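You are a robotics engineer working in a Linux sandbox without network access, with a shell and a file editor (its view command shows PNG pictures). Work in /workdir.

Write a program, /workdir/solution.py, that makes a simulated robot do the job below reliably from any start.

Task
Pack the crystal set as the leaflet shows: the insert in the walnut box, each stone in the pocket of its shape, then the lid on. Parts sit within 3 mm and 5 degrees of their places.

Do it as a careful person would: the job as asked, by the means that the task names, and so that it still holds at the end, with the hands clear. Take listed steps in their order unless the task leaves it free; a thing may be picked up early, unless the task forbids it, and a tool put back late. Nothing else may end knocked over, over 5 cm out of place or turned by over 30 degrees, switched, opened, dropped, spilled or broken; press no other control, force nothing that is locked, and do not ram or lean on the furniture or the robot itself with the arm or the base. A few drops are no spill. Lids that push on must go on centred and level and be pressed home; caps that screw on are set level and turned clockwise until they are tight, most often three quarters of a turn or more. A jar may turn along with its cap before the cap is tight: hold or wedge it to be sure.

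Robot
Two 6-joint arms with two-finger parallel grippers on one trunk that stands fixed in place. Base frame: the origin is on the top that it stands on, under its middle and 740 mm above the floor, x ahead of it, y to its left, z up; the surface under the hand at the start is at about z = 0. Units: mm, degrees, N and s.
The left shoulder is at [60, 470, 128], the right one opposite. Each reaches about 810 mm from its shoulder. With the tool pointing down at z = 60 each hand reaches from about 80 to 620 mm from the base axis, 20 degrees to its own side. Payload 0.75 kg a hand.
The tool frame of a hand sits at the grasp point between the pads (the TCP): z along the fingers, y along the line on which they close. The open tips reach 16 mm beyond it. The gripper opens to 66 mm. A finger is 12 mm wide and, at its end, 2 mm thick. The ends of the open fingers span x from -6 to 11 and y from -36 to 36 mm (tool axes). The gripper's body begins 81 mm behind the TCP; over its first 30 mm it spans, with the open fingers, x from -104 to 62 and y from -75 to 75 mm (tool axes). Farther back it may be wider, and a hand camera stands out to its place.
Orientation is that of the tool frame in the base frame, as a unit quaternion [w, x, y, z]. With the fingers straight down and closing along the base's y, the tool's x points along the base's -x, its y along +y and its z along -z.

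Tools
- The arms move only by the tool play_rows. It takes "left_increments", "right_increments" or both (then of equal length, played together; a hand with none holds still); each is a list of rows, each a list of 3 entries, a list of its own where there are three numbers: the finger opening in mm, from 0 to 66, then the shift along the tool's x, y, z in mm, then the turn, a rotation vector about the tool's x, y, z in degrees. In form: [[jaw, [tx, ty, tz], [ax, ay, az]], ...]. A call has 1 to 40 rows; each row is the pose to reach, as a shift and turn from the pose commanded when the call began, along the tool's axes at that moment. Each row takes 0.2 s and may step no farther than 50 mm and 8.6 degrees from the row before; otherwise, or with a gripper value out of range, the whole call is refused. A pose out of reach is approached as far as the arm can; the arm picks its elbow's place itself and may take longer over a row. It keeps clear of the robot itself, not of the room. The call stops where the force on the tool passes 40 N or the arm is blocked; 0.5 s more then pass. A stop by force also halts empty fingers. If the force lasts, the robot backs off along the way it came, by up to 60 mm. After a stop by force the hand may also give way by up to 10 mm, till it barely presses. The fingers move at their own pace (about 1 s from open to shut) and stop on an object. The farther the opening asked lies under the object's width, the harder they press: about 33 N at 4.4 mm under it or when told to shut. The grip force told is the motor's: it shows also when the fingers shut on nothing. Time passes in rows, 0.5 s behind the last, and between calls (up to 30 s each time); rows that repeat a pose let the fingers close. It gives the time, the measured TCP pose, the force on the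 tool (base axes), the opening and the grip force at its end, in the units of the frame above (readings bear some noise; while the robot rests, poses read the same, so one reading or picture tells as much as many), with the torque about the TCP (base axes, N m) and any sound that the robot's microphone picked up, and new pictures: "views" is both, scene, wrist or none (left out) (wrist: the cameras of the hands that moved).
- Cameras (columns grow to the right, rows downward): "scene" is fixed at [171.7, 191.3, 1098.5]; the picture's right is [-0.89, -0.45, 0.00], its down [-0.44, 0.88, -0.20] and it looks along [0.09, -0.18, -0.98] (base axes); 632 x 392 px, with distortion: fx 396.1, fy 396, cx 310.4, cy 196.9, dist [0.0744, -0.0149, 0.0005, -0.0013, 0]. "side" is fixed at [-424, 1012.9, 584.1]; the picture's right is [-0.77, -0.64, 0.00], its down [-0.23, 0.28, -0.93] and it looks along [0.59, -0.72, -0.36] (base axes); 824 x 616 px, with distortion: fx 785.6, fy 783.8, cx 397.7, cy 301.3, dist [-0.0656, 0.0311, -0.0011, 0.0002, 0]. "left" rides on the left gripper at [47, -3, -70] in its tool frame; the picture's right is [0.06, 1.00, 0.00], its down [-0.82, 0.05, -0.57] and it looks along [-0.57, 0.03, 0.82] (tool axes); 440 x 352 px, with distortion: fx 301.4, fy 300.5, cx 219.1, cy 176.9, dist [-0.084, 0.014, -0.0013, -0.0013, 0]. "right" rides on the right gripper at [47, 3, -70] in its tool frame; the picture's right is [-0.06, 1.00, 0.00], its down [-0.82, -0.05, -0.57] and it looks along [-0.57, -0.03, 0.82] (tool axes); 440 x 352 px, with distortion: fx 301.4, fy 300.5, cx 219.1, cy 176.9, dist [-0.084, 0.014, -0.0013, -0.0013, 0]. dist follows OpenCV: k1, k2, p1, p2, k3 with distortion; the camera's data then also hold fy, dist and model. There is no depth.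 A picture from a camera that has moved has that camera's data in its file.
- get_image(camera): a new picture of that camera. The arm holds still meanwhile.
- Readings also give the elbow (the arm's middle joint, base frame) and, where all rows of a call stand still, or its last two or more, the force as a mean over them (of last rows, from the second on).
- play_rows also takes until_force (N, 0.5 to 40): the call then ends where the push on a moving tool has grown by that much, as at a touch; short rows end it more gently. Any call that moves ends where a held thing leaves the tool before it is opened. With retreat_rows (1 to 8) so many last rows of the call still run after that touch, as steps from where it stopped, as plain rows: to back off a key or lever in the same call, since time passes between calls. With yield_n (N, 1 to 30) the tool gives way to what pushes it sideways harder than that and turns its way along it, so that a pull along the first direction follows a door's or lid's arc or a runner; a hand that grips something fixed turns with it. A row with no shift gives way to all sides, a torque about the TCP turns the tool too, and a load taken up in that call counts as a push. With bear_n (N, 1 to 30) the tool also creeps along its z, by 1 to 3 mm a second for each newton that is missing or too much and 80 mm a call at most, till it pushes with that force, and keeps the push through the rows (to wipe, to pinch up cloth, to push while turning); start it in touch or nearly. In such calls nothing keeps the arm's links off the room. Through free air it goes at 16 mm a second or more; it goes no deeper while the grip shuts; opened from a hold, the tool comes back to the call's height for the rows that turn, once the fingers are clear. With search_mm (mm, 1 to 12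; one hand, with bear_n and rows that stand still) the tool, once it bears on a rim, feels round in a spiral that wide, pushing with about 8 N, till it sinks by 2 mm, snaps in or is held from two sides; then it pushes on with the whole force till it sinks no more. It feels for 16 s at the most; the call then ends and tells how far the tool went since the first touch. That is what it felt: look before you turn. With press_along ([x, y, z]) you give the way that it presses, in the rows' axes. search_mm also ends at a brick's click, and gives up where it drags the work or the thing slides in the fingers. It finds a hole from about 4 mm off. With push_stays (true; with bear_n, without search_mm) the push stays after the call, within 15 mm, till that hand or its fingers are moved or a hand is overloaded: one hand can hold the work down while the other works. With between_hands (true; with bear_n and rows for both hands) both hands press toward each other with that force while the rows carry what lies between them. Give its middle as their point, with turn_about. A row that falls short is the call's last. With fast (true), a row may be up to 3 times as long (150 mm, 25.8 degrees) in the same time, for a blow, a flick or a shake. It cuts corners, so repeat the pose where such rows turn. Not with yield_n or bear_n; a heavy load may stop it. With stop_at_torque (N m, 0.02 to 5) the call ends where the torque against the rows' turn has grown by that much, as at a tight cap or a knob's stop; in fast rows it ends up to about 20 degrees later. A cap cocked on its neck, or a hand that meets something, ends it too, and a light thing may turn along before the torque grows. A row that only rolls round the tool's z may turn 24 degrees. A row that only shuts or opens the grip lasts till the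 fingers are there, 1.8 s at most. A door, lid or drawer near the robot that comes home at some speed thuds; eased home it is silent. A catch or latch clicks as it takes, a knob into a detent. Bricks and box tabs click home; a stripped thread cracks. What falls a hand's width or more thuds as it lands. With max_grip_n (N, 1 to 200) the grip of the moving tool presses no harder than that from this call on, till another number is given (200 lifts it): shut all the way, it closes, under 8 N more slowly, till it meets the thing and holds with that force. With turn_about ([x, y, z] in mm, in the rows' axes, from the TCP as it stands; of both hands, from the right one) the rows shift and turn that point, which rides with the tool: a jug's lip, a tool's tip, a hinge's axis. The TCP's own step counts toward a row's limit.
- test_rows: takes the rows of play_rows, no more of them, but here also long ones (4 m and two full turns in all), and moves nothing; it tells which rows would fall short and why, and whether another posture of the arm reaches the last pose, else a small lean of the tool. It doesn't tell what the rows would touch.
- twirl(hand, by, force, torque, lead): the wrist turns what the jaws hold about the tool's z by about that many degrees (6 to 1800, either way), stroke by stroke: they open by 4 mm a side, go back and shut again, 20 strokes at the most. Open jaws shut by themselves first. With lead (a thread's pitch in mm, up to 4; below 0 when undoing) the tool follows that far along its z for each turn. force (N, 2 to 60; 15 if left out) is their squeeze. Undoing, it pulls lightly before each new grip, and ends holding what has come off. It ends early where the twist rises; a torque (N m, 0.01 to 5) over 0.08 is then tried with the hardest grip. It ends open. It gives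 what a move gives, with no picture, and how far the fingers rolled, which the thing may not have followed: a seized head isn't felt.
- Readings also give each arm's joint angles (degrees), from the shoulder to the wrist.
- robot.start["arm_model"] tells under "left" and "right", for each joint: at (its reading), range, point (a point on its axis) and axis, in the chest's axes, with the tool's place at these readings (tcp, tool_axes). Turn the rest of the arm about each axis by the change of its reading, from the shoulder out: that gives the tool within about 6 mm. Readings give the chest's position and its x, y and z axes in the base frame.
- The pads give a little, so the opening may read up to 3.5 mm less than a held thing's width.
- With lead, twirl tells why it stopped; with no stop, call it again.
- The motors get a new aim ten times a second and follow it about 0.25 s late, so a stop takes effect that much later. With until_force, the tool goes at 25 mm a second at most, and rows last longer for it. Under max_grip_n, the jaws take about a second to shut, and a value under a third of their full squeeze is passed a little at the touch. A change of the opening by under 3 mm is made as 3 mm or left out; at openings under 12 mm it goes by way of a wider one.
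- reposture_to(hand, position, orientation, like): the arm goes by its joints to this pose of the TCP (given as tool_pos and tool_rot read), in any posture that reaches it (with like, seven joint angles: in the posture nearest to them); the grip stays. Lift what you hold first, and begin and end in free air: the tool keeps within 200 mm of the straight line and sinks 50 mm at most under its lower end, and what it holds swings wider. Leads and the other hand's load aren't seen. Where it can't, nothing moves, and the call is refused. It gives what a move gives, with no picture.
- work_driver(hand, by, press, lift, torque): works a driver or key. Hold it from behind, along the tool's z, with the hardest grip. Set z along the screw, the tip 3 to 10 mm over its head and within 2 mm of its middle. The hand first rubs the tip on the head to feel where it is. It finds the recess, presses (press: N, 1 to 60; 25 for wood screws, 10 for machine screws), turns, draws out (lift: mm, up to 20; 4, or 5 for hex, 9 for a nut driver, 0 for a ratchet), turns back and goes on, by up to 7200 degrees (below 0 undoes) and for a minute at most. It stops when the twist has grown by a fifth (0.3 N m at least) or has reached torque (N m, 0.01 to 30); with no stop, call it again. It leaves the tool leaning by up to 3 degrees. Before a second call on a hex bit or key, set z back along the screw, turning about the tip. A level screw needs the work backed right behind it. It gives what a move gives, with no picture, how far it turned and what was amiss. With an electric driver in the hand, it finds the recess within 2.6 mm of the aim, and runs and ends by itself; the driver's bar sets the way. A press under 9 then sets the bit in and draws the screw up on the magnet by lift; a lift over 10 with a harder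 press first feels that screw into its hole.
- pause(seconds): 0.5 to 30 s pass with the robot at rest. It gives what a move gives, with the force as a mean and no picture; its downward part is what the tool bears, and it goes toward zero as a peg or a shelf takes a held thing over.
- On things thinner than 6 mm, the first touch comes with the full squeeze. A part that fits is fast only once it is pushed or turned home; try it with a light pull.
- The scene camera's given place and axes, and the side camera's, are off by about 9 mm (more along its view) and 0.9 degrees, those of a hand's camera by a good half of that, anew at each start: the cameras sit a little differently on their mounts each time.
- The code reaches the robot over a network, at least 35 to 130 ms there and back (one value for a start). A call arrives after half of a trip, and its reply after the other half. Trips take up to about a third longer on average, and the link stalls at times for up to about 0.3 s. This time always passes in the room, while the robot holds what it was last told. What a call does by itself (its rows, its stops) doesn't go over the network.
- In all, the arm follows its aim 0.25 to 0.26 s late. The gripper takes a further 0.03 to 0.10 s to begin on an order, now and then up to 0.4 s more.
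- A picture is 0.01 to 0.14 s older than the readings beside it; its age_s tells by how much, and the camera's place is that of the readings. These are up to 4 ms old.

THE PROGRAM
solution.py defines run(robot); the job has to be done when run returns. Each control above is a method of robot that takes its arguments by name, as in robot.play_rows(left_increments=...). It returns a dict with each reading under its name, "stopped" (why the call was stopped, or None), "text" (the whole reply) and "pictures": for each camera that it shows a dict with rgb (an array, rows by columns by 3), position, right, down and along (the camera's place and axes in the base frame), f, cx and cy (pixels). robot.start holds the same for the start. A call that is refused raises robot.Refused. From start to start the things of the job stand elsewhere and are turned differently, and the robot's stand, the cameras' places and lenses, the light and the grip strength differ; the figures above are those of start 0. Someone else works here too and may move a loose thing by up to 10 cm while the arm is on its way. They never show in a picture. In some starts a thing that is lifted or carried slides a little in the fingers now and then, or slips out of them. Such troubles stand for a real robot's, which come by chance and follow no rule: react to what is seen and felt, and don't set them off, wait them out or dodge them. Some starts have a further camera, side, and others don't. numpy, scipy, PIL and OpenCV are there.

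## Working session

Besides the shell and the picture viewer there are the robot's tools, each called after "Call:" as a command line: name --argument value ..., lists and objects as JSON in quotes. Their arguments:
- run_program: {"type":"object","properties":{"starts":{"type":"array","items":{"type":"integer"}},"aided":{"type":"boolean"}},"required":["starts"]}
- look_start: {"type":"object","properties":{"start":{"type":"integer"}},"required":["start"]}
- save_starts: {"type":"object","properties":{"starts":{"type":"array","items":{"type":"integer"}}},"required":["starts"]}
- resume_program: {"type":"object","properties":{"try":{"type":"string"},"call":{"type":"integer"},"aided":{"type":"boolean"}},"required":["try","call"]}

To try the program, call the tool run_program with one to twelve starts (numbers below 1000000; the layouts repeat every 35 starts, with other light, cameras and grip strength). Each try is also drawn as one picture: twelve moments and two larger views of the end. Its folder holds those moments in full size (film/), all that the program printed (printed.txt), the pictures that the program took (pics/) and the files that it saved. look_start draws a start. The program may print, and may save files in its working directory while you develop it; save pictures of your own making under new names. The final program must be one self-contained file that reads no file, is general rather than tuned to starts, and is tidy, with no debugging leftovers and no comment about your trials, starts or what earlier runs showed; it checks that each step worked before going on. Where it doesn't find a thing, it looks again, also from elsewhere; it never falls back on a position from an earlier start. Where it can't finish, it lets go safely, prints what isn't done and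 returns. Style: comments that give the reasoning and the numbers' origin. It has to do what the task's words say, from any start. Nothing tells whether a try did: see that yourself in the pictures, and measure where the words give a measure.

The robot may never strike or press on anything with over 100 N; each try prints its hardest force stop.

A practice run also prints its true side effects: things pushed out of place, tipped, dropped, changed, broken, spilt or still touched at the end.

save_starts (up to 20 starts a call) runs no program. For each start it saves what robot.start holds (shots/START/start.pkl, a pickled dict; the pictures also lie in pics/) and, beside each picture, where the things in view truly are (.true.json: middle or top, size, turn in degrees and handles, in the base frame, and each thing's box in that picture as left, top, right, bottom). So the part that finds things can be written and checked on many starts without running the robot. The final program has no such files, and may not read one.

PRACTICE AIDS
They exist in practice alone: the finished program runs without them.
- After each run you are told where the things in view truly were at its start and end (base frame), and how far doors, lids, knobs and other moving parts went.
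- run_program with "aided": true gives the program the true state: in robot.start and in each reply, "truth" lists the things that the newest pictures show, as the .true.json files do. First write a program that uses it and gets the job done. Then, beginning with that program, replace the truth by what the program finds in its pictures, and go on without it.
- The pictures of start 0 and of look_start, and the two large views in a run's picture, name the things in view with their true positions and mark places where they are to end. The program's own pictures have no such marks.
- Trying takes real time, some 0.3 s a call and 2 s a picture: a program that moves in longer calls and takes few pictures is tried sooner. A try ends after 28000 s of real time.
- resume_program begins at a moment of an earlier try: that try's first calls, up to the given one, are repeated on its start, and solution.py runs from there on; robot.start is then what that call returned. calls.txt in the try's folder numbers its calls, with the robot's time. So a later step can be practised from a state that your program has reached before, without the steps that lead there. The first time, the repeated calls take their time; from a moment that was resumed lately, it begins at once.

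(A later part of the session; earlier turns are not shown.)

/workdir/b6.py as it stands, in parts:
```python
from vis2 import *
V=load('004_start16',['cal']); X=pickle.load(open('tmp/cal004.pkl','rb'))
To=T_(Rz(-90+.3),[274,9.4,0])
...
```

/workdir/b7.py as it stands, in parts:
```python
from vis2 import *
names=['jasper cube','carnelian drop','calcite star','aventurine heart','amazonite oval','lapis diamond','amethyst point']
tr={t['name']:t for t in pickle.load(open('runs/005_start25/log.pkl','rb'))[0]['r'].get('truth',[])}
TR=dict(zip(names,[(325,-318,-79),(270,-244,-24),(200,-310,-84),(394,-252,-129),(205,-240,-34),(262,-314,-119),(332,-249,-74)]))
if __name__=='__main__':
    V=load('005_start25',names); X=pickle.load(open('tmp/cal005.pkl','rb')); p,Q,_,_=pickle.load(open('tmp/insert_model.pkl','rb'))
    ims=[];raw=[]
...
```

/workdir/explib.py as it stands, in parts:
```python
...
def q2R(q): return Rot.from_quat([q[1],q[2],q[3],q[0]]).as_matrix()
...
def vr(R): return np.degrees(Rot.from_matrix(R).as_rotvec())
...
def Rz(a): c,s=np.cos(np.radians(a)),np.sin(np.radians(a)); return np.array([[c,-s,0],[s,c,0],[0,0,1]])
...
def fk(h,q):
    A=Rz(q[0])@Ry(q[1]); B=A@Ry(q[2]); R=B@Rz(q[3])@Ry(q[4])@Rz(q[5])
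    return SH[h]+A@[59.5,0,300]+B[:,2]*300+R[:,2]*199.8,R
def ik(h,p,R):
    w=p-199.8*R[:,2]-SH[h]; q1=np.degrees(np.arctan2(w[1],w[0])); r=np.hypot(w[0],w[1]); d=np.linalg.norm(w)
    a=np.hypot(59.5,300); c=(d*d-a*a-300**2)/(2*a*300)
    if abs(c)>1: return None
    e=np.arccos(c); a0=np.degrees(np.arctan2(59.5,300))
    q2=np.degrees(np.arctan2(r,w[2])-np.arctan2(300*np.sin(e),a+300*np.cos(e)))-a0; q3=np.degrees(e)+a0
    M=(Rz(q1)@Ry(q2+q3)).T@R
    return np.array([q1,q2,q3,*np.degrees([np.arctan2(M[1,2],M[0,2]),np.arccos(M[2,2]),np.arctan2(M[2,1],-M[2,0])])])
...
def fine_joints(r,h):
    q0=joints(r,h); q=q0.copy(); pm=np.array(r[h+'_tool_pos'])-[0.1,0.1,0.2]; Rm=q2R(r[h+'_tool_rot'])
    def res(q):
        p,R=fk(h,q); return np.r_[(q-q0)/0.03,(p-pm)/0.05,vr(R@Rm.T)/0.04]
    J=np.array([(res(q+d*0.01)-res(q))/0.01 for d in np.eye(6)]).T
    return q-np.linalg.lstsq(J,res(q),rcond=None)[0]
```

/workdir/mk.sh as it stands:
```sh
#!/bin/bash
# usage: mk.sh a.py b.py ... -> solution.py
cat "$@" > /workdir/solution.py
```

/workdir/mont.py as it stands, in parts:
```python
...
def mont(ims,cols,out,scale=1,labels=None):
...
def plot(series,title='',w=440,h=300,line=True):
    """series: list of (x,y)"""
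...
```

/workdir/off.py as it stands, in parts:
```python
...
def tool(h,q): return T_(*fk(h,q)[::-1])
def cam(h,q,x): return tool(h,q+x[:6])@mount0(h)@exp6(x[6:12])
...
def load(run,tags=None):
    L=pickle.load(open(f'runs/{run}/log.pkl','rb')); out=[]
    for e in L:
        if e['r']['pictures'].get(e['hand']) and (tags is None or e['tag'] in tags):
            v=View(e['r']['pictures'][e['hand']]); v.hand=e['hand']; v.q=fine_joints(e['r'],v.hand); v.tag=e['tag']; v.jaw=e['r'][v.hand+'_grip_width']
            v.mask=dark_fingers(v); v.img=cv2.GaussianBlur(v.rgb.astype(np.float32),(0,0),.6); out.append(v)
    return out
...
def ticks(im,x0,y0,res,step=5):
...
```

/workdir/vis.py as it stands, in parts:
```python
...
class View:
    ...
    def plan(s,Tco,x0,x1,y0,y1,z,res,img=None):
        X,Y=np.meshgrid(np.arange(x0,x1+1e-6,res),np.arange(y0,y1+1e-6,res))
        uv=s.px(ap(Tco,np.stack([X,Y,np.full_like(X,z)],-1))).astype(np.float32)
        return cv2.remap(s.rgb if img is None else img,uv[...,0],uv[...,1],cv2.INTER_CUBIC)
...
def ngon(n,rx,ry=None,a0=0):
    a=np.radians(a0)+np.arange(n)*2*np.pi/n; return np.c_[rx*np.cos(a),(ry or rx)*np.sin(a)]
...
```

View /workdir/tmp/a.png

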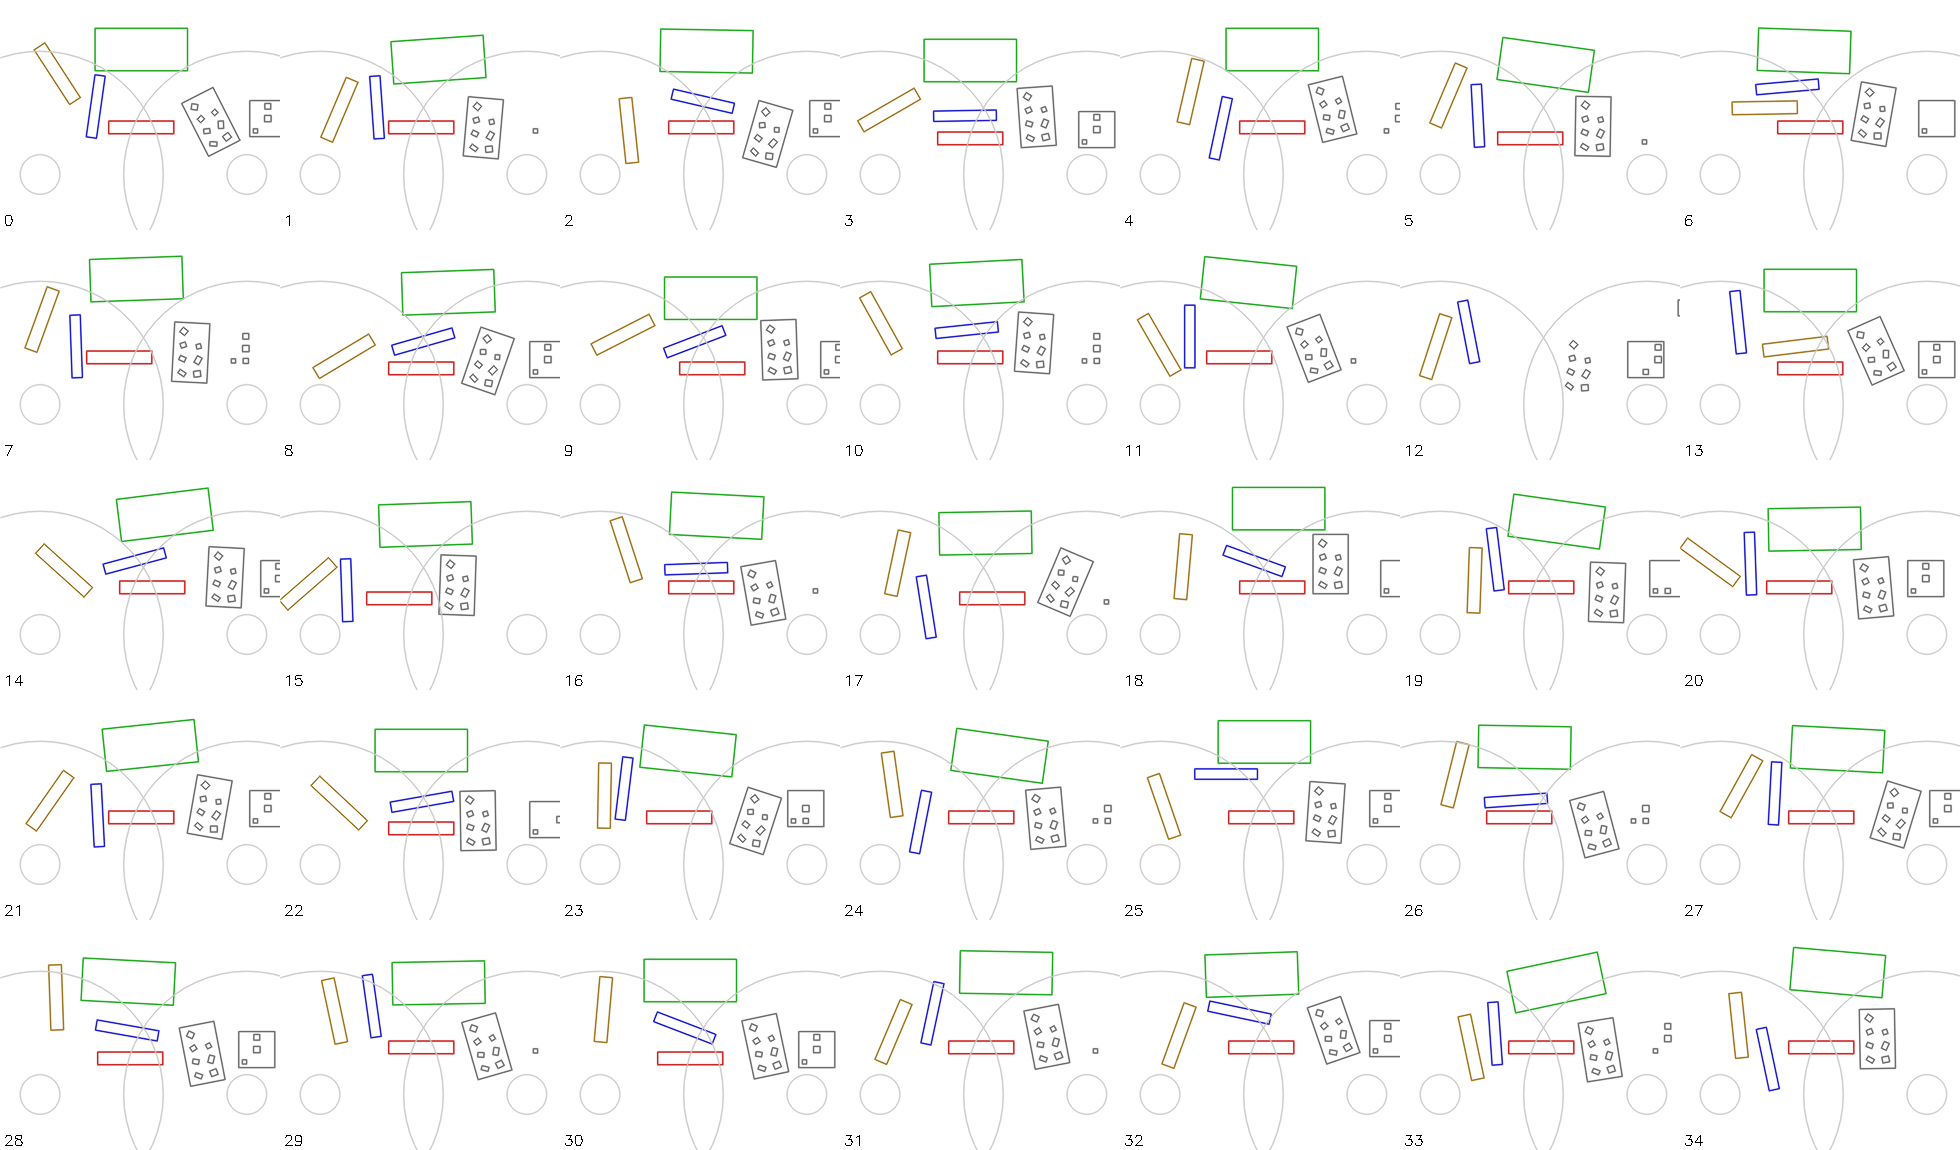

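View /workdir/tmp/b.png

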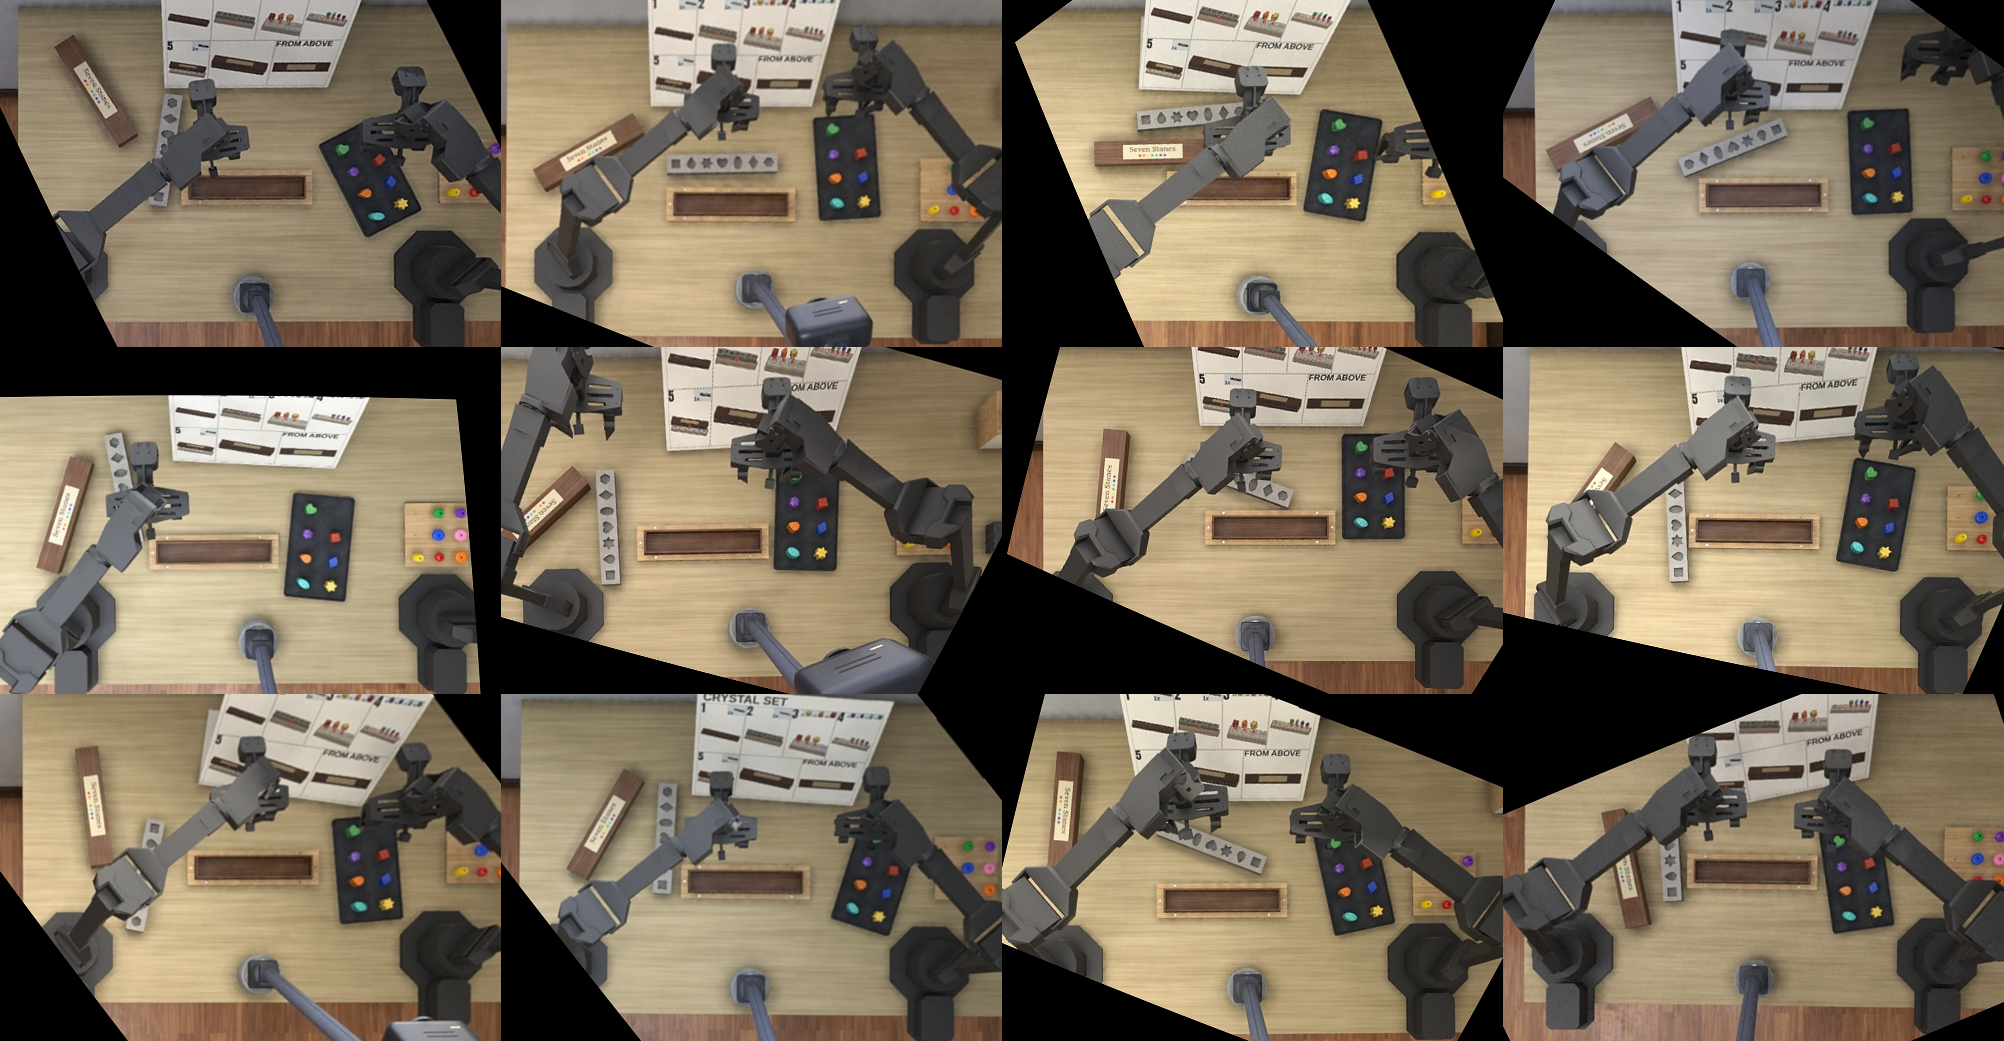

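```bash
cd /workdir && cat > b8.py <<'E'
from vis2 import *
from b7 import TR,names
V=load('005_start25',['amethyst point']); X=pickle.load(open('tmp/cal005.pkl','rb'))
n='amethyst point'; To=T_(Rz(TR[n][2]),[*TR[n][:2],4]); ims=[]
for v in V:
    T=inv(cam('right',v.q,X['right']))@To; u=v.px(ap(T,np.array([0,0,14.]))).round()
    im=cv2.resize(cv2.getRectSubPix(v.rgb[:,:,::-1].copy(),(101,101),tuple(u)),None,fx=3.2,fy=3.2,interpolation=cv2.INTER_CUBIC); im=(255*(im/255.)**.7).astype(np.uint8)
    ims.append(im.copy())
    P=np.vstack([np.c_[ngon(6,12.53),np.full(6,z)] for z in(0,21)]+[[[0,0,28]]])
    for w in (v.px(ap(T,P))-u+50.5)*3.2-.5: cv2.circle(im,(int(w[0]),int(w[1])),1,(0,255,255),-1)
    ims.append(im)
mont(ims[0::2]+ims[1::2],6,'tmp/a.png')
V=load('004_start16',['cal']); p,Q,poses,Hs=pickle.load(open('tmp/insert_model.pkl','rb')); print(len(V),len(poses),type(poses))
ims=[]
for k in range(len(V)):
    T=poses[k]
    if T is None: continue
    c=inv(T)[:3,3]
    for i in(0,6):
        d=c-[40*(i-3),0,22]; u=V[k].px(ap(T,np.array([40.*(i-3),0,22])))
        if np.linalg.norm(d)<175 and 40<u[0]<400 and 40<u[1]<310 and not V[k].mask[int(u[1]),int(u[0])]:
            im=ticks(V[k].plan(T,40*(i-3)-20,40*(i-3)+20,-20,20,22,.125)[:,:,::-1].copy(),-20,-20,.125); cv2.putText(im,str((d[:2]/d[2]).round(2)),(100,310),0,.5,(0,0,255)); ims.append(im)
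print(len(ims)); mont(ims[:12],6,'tmp/b.png')
a=cv2.imread('tmp/a.png');b=cv2.imread('tmp/b.png'); w=min(a.shape[1],b.shape[1]); cv2.imwrite('tmp/a.png',np.vstack([a[:,:w],b[:,:w]]))
E
python b8.py
```

```text
90 90 <class 'list'>
33
```

View /workdir/tmp/a.png

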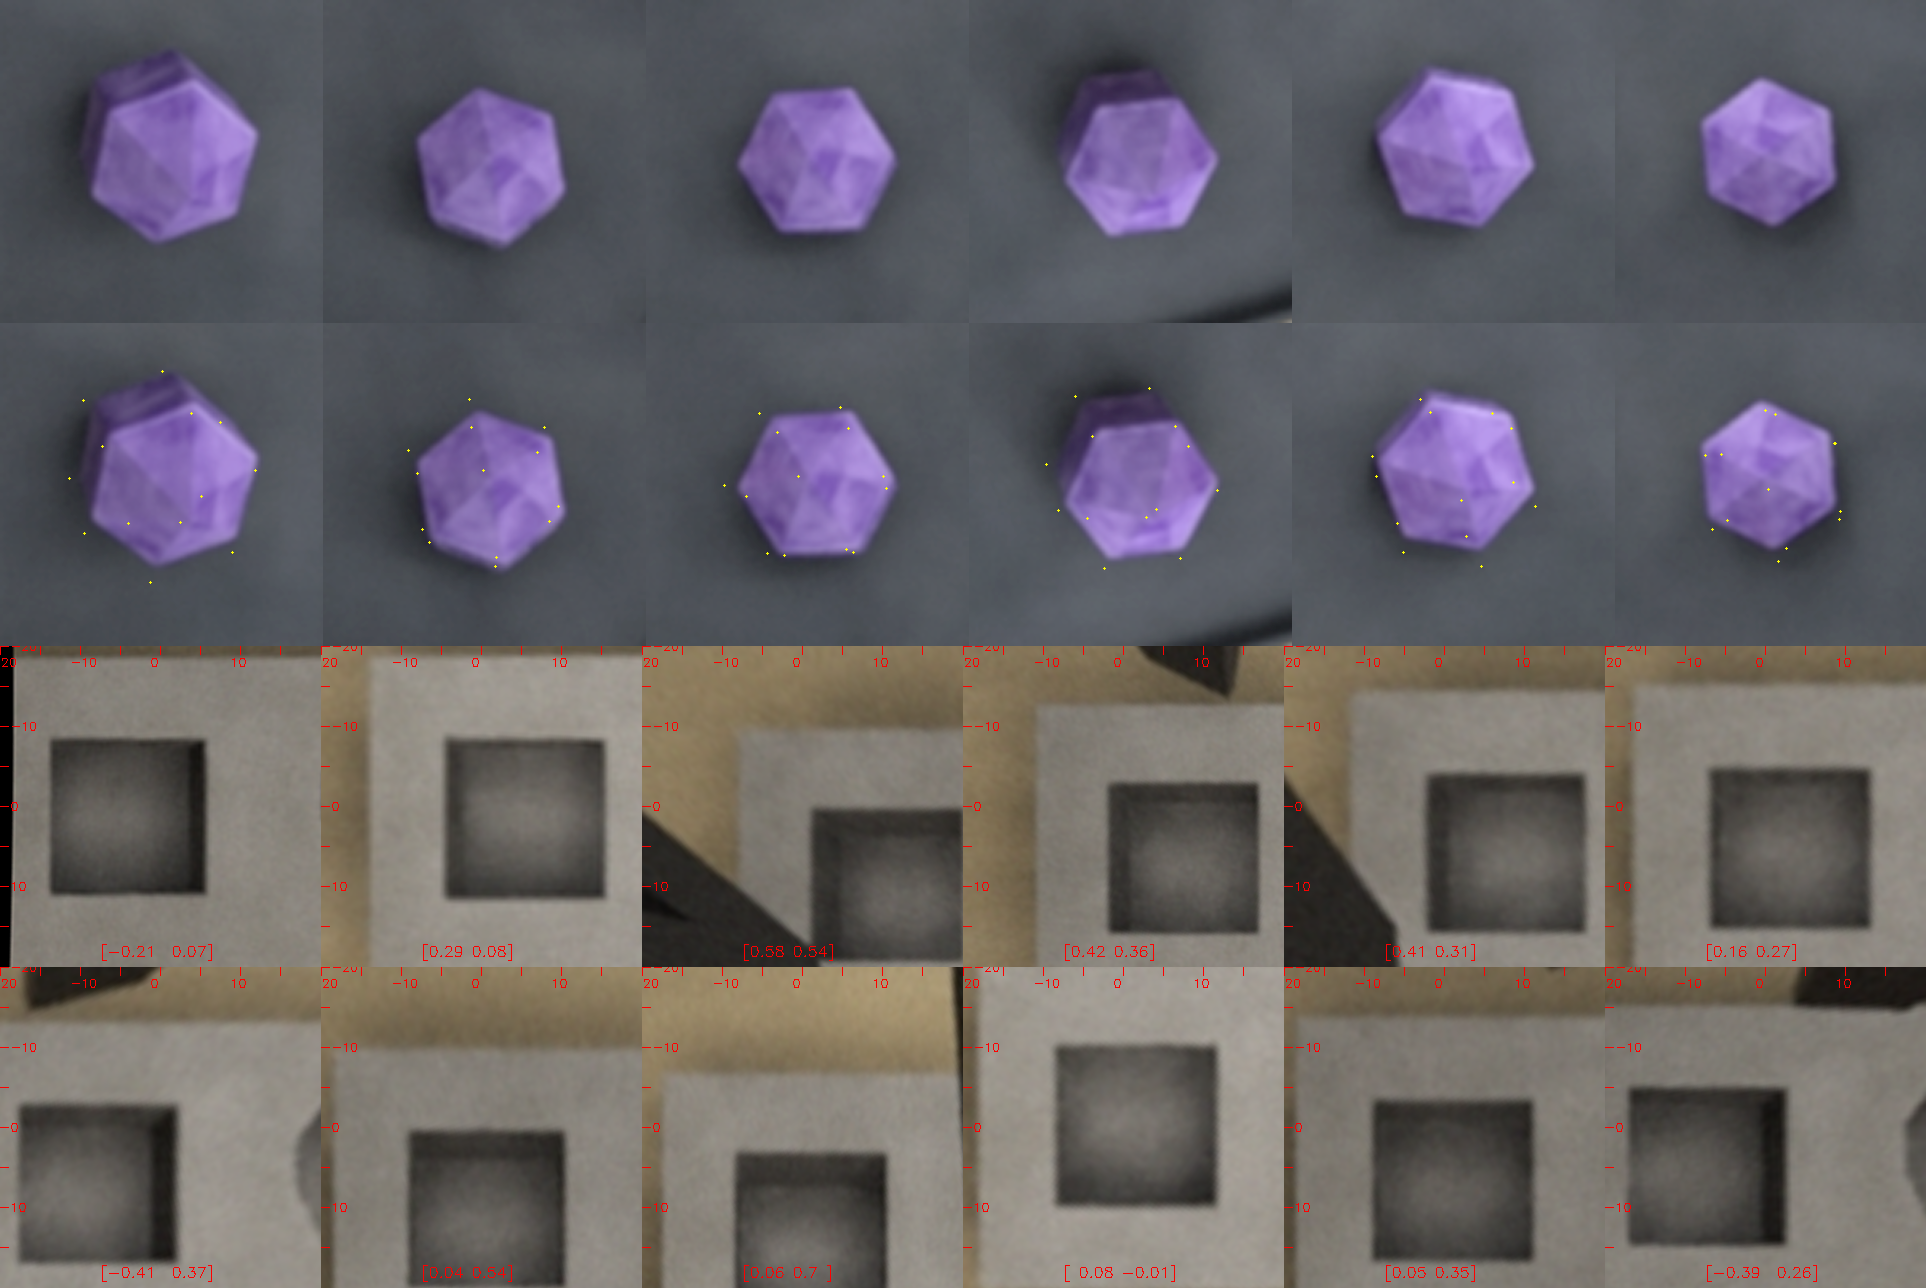

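```bash
cd /workdir && cat > j1.py <<'E'
from vis2 import *
for s in range(0,35,5):
    st=pickle.load(open(f'shots/{s}/start.pkl','rb')); print(st['chest position'],st['chest axes'][0],st['chest axes'][2],st['left_tool_pos'],st['left_force'],st['right_force'],st['arm_model']['left']['joints'][0] if s==0 and 'joints' in st['arm_model']['left'] else '')
print({k:v for k,v in st['pictures']['left'].items() if k!='rgb'}); print(st['arm_model']['right'])
def Jg(h,q):
    p,R=fk(h,q); return np.array([np.r_[(fk(h,q+d*.01)[0]-p)/1000,np.radians(vr(fk(h,q+d*.01)[1]@R.T))]/np.radians(.01) for d in np.eye(6)])
ims=[]
L=pickle.load(open('runs/005_start25/log.pkl','rb'))
D=[]
for e in L:
    h=e['hand']
    if h!='right' or h+'_force' not in e['r']: continue
    q=fine_joints(e['r'],h); c=ik(h,e['p'],e['R']); D.append((e['tag'],q,c,Jg(h,q)@np.r_[e['r'][h+'_force'],e['r'][h+'_torque']]))
for j in range(6):
    ims.append(plot([([d[3][j] for d in D if (d[0][:5]=='stair')==k],[d[1][j]-d[2][j] for d in D if (d[0][:5]=='stair')==k]) for k in(0,1)],f'e{j+1} vs tau',330,260,False))
S=[d for d in D if d[0]=='stair']
for j in range(6): ims.append(plot([([d[2][j] for d in S],[d[1][j] for d in S])],f'q{j+1} vs cmd',330,260))
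mont(ims,6,'tmp/a.png')
E
python j1.py
```

```text
[-0.0, -0.0, 128.0] [1.0, 0.0004, 0.0] [0.0, 0.0, 1.0] [329.3, 131.5, 211.5] [0.3, 0.3, -0.1] [0.8, -0.2, -0.4] 
[-0.1, -0.2, 128.0] [1.0, 0.0004, 0.0] [0.0, 0.0, 1.0] [325.2, 139.9, 234.8] [0.1, 0.5, -0.5] [0.4, 0.0, -0.3] 
[-0.0, 0.1, 128.0] [1.0, 0.0004, 0.0] [0.0, 0.0, 1.0] [325.3, 140.2, 210.5] [0.4, 0.3, 0.7] [0.0, -0.4, -0.4] 
[0.1, 0.0, 128.0] [1.0, 0.0004, 0.0] [0.0, 0.0, 1.0] [363.2, 341.4, 251.5] [0.3, 0.2, -0.7] [0.2, 0.8, 0.0] 
[-0.1, 0.1, 128.0] [1.0, 0.0, 0.0] [0.0, 0.0, 1.0] [308.3, 174.8, 239.2] [-0.6, -0.1, -0.1] [0.1, 0.0, 0.3] 
[0.0, -0.0, 128.1] [1.0, 0.0004, 0.0] [0.0, 0.0, 1.0] [339.0, 102.9, 209.8] [0.5, 0.5, 0.8] [1.0, -0.1, -0.4] 
[-0.0, -0.1, 127.9] [1.0, 0.0, 0.0] [0.0, 0.0, 1.0] [332.5, 122.5, 259.0] [-0.4, -0.2, -0.1] [0.7, 0.5, -0.6] 
{'position': array([286.4, 118.8, 328.8]), 'right': array([-0.06,  1.  ,  0.01]), 'down': array([0.82, 0.04, 0.57]), 'along': array([ 0.57,  0.04, -0.82]), 'f': 301.4, 'cx': 219.1, 'cy': 176.9, 'fy': 300.5, 'dist': array([-0.08,  0.01, -0.  , -0.  ,  0.  ]), 'model': 'radial', 'age_s': 0.034}
{'at': [50.9, 11.33, 0.0, 78.61, 0.1, 90.84, 50.79], 'range': [[-175.0, 175.0], [-104.0, 70.0], [0.0, 0.0], [2.0, 178.0], [-175.0, 175.0], [-105.0, 126.0], [-175.0, 175.0]], 'point': [[60.0, -470.0, -48.0], [60.0, -470.0, 0.0], [60.0, -470.0, 0.0], [134.0, -379.0, 282.5], [260.1, -223.8, 282.7], [323.2, -146.1, 282.8], [322.1, -147.1, 178.1]], 'axis': [[0.0, 0.0, 1.0], [-0.7761, 0.6307, 0.0], [0.0, 0.0, 0.0], [-0.7761, 0.6307, 0.0], [0.6307, 0.7761, 0.0011], [-0.7761, 0.6307, 0.0017], [-0.0099, -0.0096, -0.9999]], 'slides': [False, False, False, False, False, False, False], 'tcp': [321.3, -148.1, 83.1], 'tool_axes': [[-1.0, -0.0011, 0.0091], [-0.0012, 1.0, -0.0095], [-0.0091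, -0.0096, -0.9999]]}
```

View /workdir/tmp/a.png

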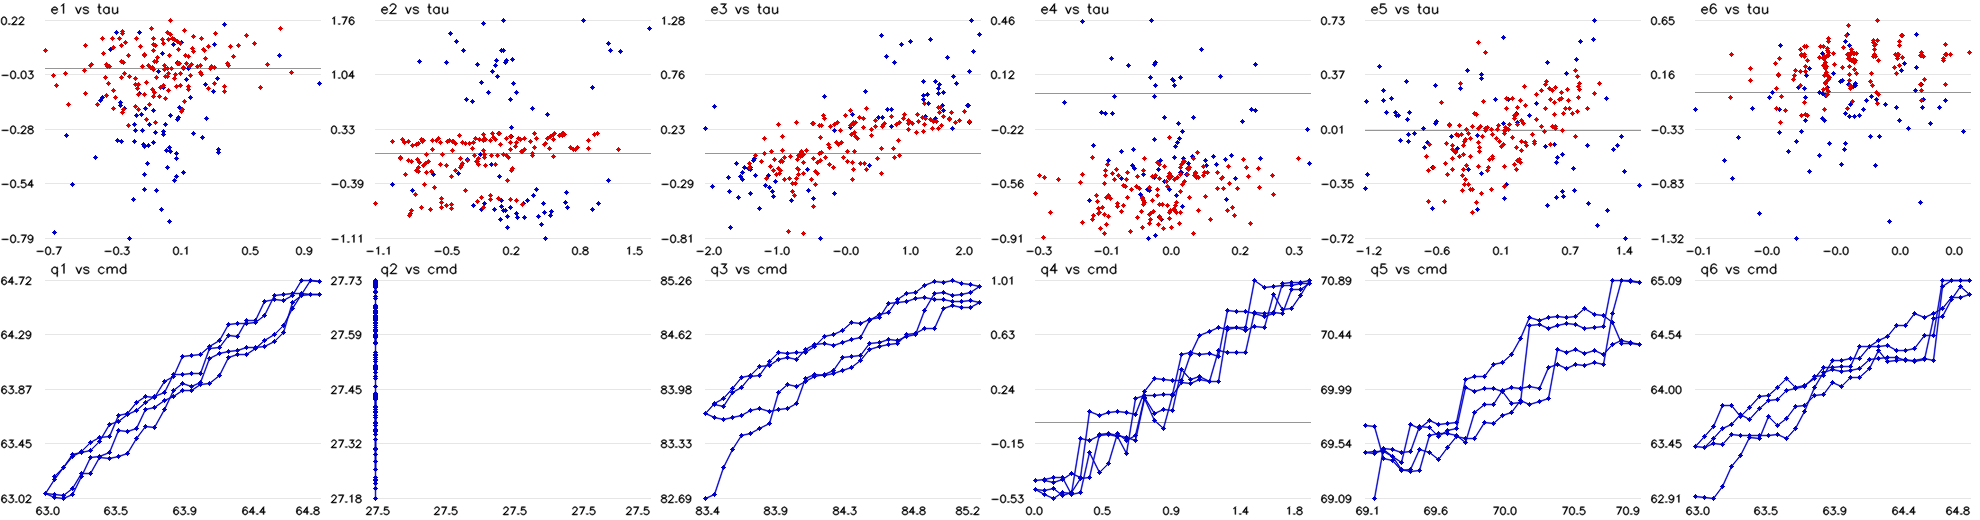

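```bash
mkdir -p /workdir/src && cd /workdir
cat > src/p1_geometry.py <<'E'
"""Pack the crystal set: the insert into the box, each stone into its pocket, the lid on.

The pockets and the box leave only about 1 mm of play, while the arms' readings are off by
several millimetres and degrees. So every picture of a hand's camera is matched against edge
models of the parts and of the fingers, and one Kalman filter learns from these matches both
where the parts are and how the arms and cameras are off. Units are mm, degrees and N.
"""
import cv2
import numpy as np
from numpy.linalg import inv, norm, solve

# ---------------------------------------------------------------------------- geometry


def turn(vector):
    """Rotation matrix of a rotation vector in degrees."""
    return cv2.Rodrigues(np.radians(np.asarray(vector, float)))[0]


def turn_vector(rotation):
    """Rotation vector in degrees; the skew part keeps its precision for tiny turns."""
    skew = (rotation - rotation.T)[[2, 0, 1], [1, 2, 0]] / 2
    cosine = (np.trace(rotation) - 1) / 2
    if cosine < -0.9:
        return np.degrees(cv2.Rodrigues(rotation)[0].ravel())
    return np.degrees(skew / np.sinc(np.arctan2(norm(skew), cosine) / np.pi))


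def pose(position=(0, 0, 0), rotation=np.eye(3)):
    matrix = np.eye(4)
    matrix[:3, :3], matrix[:3, 3] = rotation, position
    return matrix


def shift(x=0.0, y=0.0, z=0.0):
    return pose((x, y, z))


def spin(x=0.0, y=0.0, z=0.0):
    return pose(rotation=turn((x, y, z)))


def twist(step):
    """Pose of a shift and a rotation vector, six numbers in all."""
    return pose(step[:3], turn(step[3:]))


def untwist(matrix):
    return np.r_[matrix[:3, 3], turn_vector(matrix[:3, :3])]


def level(x, y, z, yaw):
    """Pose of something that stands upright."""
    return shift(x, y, z) @ spin(z=yaw)


def heading(matrix):
    return np.degrees(np.arctan2(matrix[1, 0] - matrix[0, 1], matrix[0, 0] + matrix[1, 1]))


def tilt(matrix):
    return np.degrees(np.arccos(np.clip(matrix[2, 2], -1, 1)))


def wrap(angle, period=360):
    return (angle + period / 2) % period - period / 2


def apply(matrix, points):
    return np.asarray(points, float) @ matrix[:3, :3].T + matrix[:3, 3]


def nearest_rotation(matrix):
    left, _, right = np.linalg.svd(matrix)
    return left @ right


def at_height(outline, z):
    return np.c_[outline, np.full(len(outline), float(z))]


def rectangle(length, width):
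    return np.array([[-1, -1], [1, -1], [1, 1], [-1, 1]]) * [length / 2, width / 2]


def regular(corners, *radii):
    """Polygon round the origin, with a corner on +x; the radii take turns."""
    angles = np.arange(corners) * 2 * np.pi / corners
    return np.c_[np.cos(angles), np.sin(angles)] * np.resize(radii, corners)[:, None]


def mirrored(half):
    """Whole outline from its x >= 0 half, which is listed from bottom to top."""
    return np.array(half + [(-x, y) for x, y in half[::-1] if x > 0], float)


def widened(outline, margin):
    """Anticlockwise outline with every side moved outward by the margin."""
    sides = np.roll(outline, -1, 0) - outline
    after = sides[:, ::-1] * [1, -1] / norm(sides, axis=1)[:, None]
    before = np.roll(after, 1, 0)
    return outline + margin * (before + after) / (1 + (before * after).sum(1))[:, None]


# ---------------------------------------------------------------------------- the arms

# Link lengths are the distances between the joint axes in robot.start["arm_model"].
SHOULDER = {"left": np.array([60.0, 470, 128]), "right": np.array([60.0, -470, 128])}
UPPER_ARM, FOREARM, HAND = np.array([59.5, 0, 300]), 300.0, 199.8
FINGERS_DOWN = spin(y=180)


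def forward(side, joints):
    """Tool pose for waist, shoulder, elbow, forearm roll, wrist pitch and hand roll."""
    upper = turn((0, 0, joints[0])) @ turn((0, joints[1], 0))
    fore = upper @ turn((0, joints[2], 0))
    hand = fore @ turn((0, 0, joints[3])) @ turn((0, joints[4], 0)) @ turn((0, 0, joints[5]))
    return pose(SHOULDER[side] + upper @ UPPER_ARM + FOREARM * fore[:, 2] + HAND * hand[:, 2], hand)


def inverse(side, tool):
    """Joints (elbow up) for a tool pose; out of reach they are those of the stretched arm."""
    wrist = tool[:3, 3] - HAND * tool[:3, 2] - SHOULDER[side]
    upper, crank = norm(UPPER_ARM), np.arctan2(UPPER_ARM[0], UPPER_ARM[2])
    bend = np.arccos(np.clip((wrist @ wrist - upper ** 2 - FOREARM ** 2) / (2 * upper * FOREARM), -1, 1))
    lean = np.arctan2(norm(wrist[:2]), wrist[2]) - np.arctan2(FOREARM * np.sin(bend), upper + FOREARM * np.cos(bend))
    arm = np.degrees([np.arctan2(wrist[1], wrist[0]), lean - crank, bend + crank])
    rest = (turn((0, 0, arm[0])) @ turn((0, arm[1] + arm[2], 0))).T @ tool[:3, :3]
    return np.r_[arm, np.degrees([np.arctan2(rest[1, 2], rest[0, 2]), np.arccos(np.clip(rest[2, 2], -1, 1)),
                                  np.arctan2(rest[2, 1], -rest[2, 0])])]


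def reachable(side, tool):
    """Inside the joint ranges with a margin, and away from the stretched elbow and wrist."""
    joints = inverse(side, tool)
    return bool(np.all(joints > [-120, -60, 36, -70, 20, -166]) and np.all(joints < [120, 62, 165, 70, 118, 166]))


def camera_mount(side):
    """The hand camera's place in the tool frame, as the robot's description gives it."""
    sign = 1 if side == "left" else -1
    right, along = np.array([0.06 * sign, 0.998, 0]), np.array([-0.574, 0.034 * sign, 0.818])
    return pose((47, -3 * sign, -70), nearest_rotation(np.c_[right, np.cross(along, right), along]))


E
python - <<'E'
import pickle,numpy as np
exec(open('/workdir/src/p1_geometry.py').read())
np.set_printoptions(precision=5,suppress=True,linewidth=150)
import sys; sys.path.insert(0,'/workdir'); import explib
np.set_printoptions(precision=5,suppress=True,linewidth=150)
L=pickle.load(open('/workdir/runs/005_start25/log.pkl','rb'))
for h in('left','right'):
    D=[]
    for e in L:
        p=e['r']['pictures'].get(h)
        if p:
            C=pose(p['position'],nearest_rotation(np.c_[p['right'],p['down'],p['along']])); T=forward(h,explib.fine_joints(e['r'],h))
            D.append(untwist(inv(camera_mount(h))@inv(T)@C)); pp=p
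    print(h,np.mean(D,0),np.std(D,0))
print(pp['right'],pp['position'],e['r']['left_tool_rot'],e['r']['left_joint angles'])
E
```

```text
left [-0.24152 -0.33064 -0.03206 -0.00481  0.01222  0.0319 ] [0.255   0.38608 0.22781 0.03    0.03359 0.02774]
right [ 0.06085 -0.2399  -0.67847 -0.00806 -0.03307  0.05177] [0.27082 0.2239  0.17934 0.02694 0.03163 0.02917]
[0.0612 0.9982 0.0022] [154.3 -99.3 173.1] [0.006, -0.001, 1.0, -0.006] [70.2, -2.6, 0.0, 118.0, -0.5, 63.7, 70.4]
```

```bash
cd /workdir && cat > j2.py <<'E'
import pickle,numpy as np
exec(open('/workdir/src/p1_geometry.py').read())
import explib
np.set_printoptions(precision=3,suppress=True,linewidth=150)
for run in('004_start16','005_start25'):
  L=pickle.load(open(f'/workdir/runs/{run}/log.pkl','rb'))
  for h in('left','right'):
    A=[];B=[];Cc=[];Q=[];J=[];Q2=[]
    for e in L:
        p=e['r']['pictures'].get(h); r=e['r']
        if p and h+'_tool_pos' in r:
            C=pose(p['position'],nearest_rotation(np.c_[p['right'],p['down'],p['along']]))@inv(camera_mount(h)); T=pose(r[h+'_tool_pos'],explib.q2R(r[h+'_tool_rot'])); q=explib.joints(r,h); F=forward(h,q)
            A.append(untwist(inv(C)@T)); B.append(untwist(inv(C)@F)); Cc.append(np.r_[T[:3,3]-F[:3,3],untwist(inv(T)@F)[3:]]); Q.append(inverse(h,C)-q); Q2.append(inverse(h,pose(T[:3,3],C[:3,:3]))-q)
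    print(run,h,len(A))
    for n,D in(('cam-tool',A),('cam-fk',B),('tool-fk',Cc),('qcam-q',Q),('qmix-q',Q2)): print('  ',n,np.mean(D,0),np.std(D,0))
E
python j2.py
```

```text
004_start16 left 45
   cam-tool [ 0.518 -0.231 -0.367  0.028 -0.019 -0.052] [0.377 0.682 0.222 0.05  0.048 0.036]
   cam-fk [ 0.557 -0.209 -0.317  0.037  0.03  -0.021] [0.376 0.767 0.291 0.044 0.035 0.045]
   tool-fk [ 0.071 -0.075  0.044  0.009  0.05   0.031] [0.238 0.24  0.293 0.069 0.062 0.046]
   qcam-q [ 0.088  0.123 -0.117  0.039  0.019  0.101] [0.043 0.054 0.097 0.036 0.085 0.053]
   qmix-q [-0.012  0.037 -0.072  0.033  0.05  -0.001] [0.036 0.042 0.079 0.033 0.061 0.039]
004_start16 right 45
   cam-tool [-0.412  0.659  0.438  0.007 -0.02  -0.052] [0.442 0.311 0.191 0.047 0.057 0.042]
   cam-fk [-0.33   0.636  0.596  0.01   0.017 -0.106] [0.499 0.344 0.26  0.037 0.038 0.042]
   tool-fk [ 0.102 -0.02   0.128  0.004  0.037 -0.054] [0.281 0.218 0.239 0.055 0.07  0.057]
   qcam-q [-0.017 -0.247  0.306 -0.01  -0.075  0.092] [0.041 0.098 0.208 0.033 0.119 0.04 ]
   qmix-q [-0.009 -0.003 -0.023 -0.007  0.009  0.102] [0.031 0.029 0.06  0.032 0.044 0.03 ]
005_start25 left 55
   cam-tool [-0.298  0.285 -0.357  0.023 -0.033 -0.052] [0.454 0.312 0.185 0.052 0.05  0.044]
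   cam-fk [-0.235  0.328 -0.229  0.026  0.013 -0.007] [0.486 0.329 0.307 0.054 0.041 0.042]
   tool-fk [ 0.074 -0.01   0.108  0.003  0.045  0.045] [0.24  0.21  0.271 0.068 0.061 0.058]
   qcam-q [-0.097  0.055 -0.043  0.008 -0.005 -0.087] [0.045 0.074 0.101 0.037 0.055 0.056]
   qmix-q [-0.003  0.026 -0.056  0.015  0.047  0.002] [0.031 0.039 0.049 0.04  0.046 0.038]
005_start25 right 67
   cam-tool [-0.608  0.016  0.229 -0.01  -0.031 -0.036] [0.239 0.331 0.156 0.05  0.042 0.047]
   cam-fk [-0.515 -0.023  0.332  0.002  0.016 -0.083] [0.314 0.347 0.261 0.049 0.044 0.041]
   tool-fk [ 0.1    0.032  0.076  0.012  0.047 -0.047] [0.263 0.223 0.239 0.064 0.064 0.058]
   qcam-q [ 0.065 -0.06  -0.005  0.009  0.062  0.154] [0.052 0.056 0.069 0.045 0.053 0.066]
   qmix-q [-0.012  0.019 -0.046  0.004  0.031  0.076] [0.038 0.04  0.052 0.044 0.046 0.036]
```

```bash
cd /workdir && cat > j3.py <<'E'
import pickle,numpy as np
exec(open('/workdir/src/p1_geometry.py').read())
import explib
np.set_printoptions(precision=3,suppress=True,linewidth=150)
for run in('004_start16','005_start25'):
  L=pickle.load(open(f'/workdir/runs/{run}/log.pkl','rb'))
  for h in('left','right'):
    A=[];b=[]
    for e in L:
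        p=e['r']['pictures'].get(h); r=e['r']
        if p and h+'_tool_pos' in r:
            C=pose(p['position'],nearest_rotation(np.c_[p['right'],p['down'],p['along']]))@inv(camera_mount(h))
            A.append(np.c_[np.eye(3),C[:3,:3]]); b.append(C[:3,3]-r[h+'_tool_pos'])
    A=np.vstack(A);b=np.concatenate(b); x=np.linalg.lstsq(A,b,rcond=None)[0]; print(run,h,x,(A@x-b).reshape(-1,3).std(0))
E
python j3.py
```

```text
004_start16 left [ 0.993  0.244 -0.487  0.219  0.072  0.032] [0.109 0.156 0.138]
004_start16 right [-0.225 -0.667  0.548  0.299 -0.207  0.122] [0.154 0.123 0.159]
005_start25 left [-0.142 -0.67  -0.267  0.222  0.129  0.059] [0.145 0.153 0.135]
005_start25 right [-0.428  0.219  0.172  0.297 -0.169 -0.101] [0.166 0.139 0.139]
```

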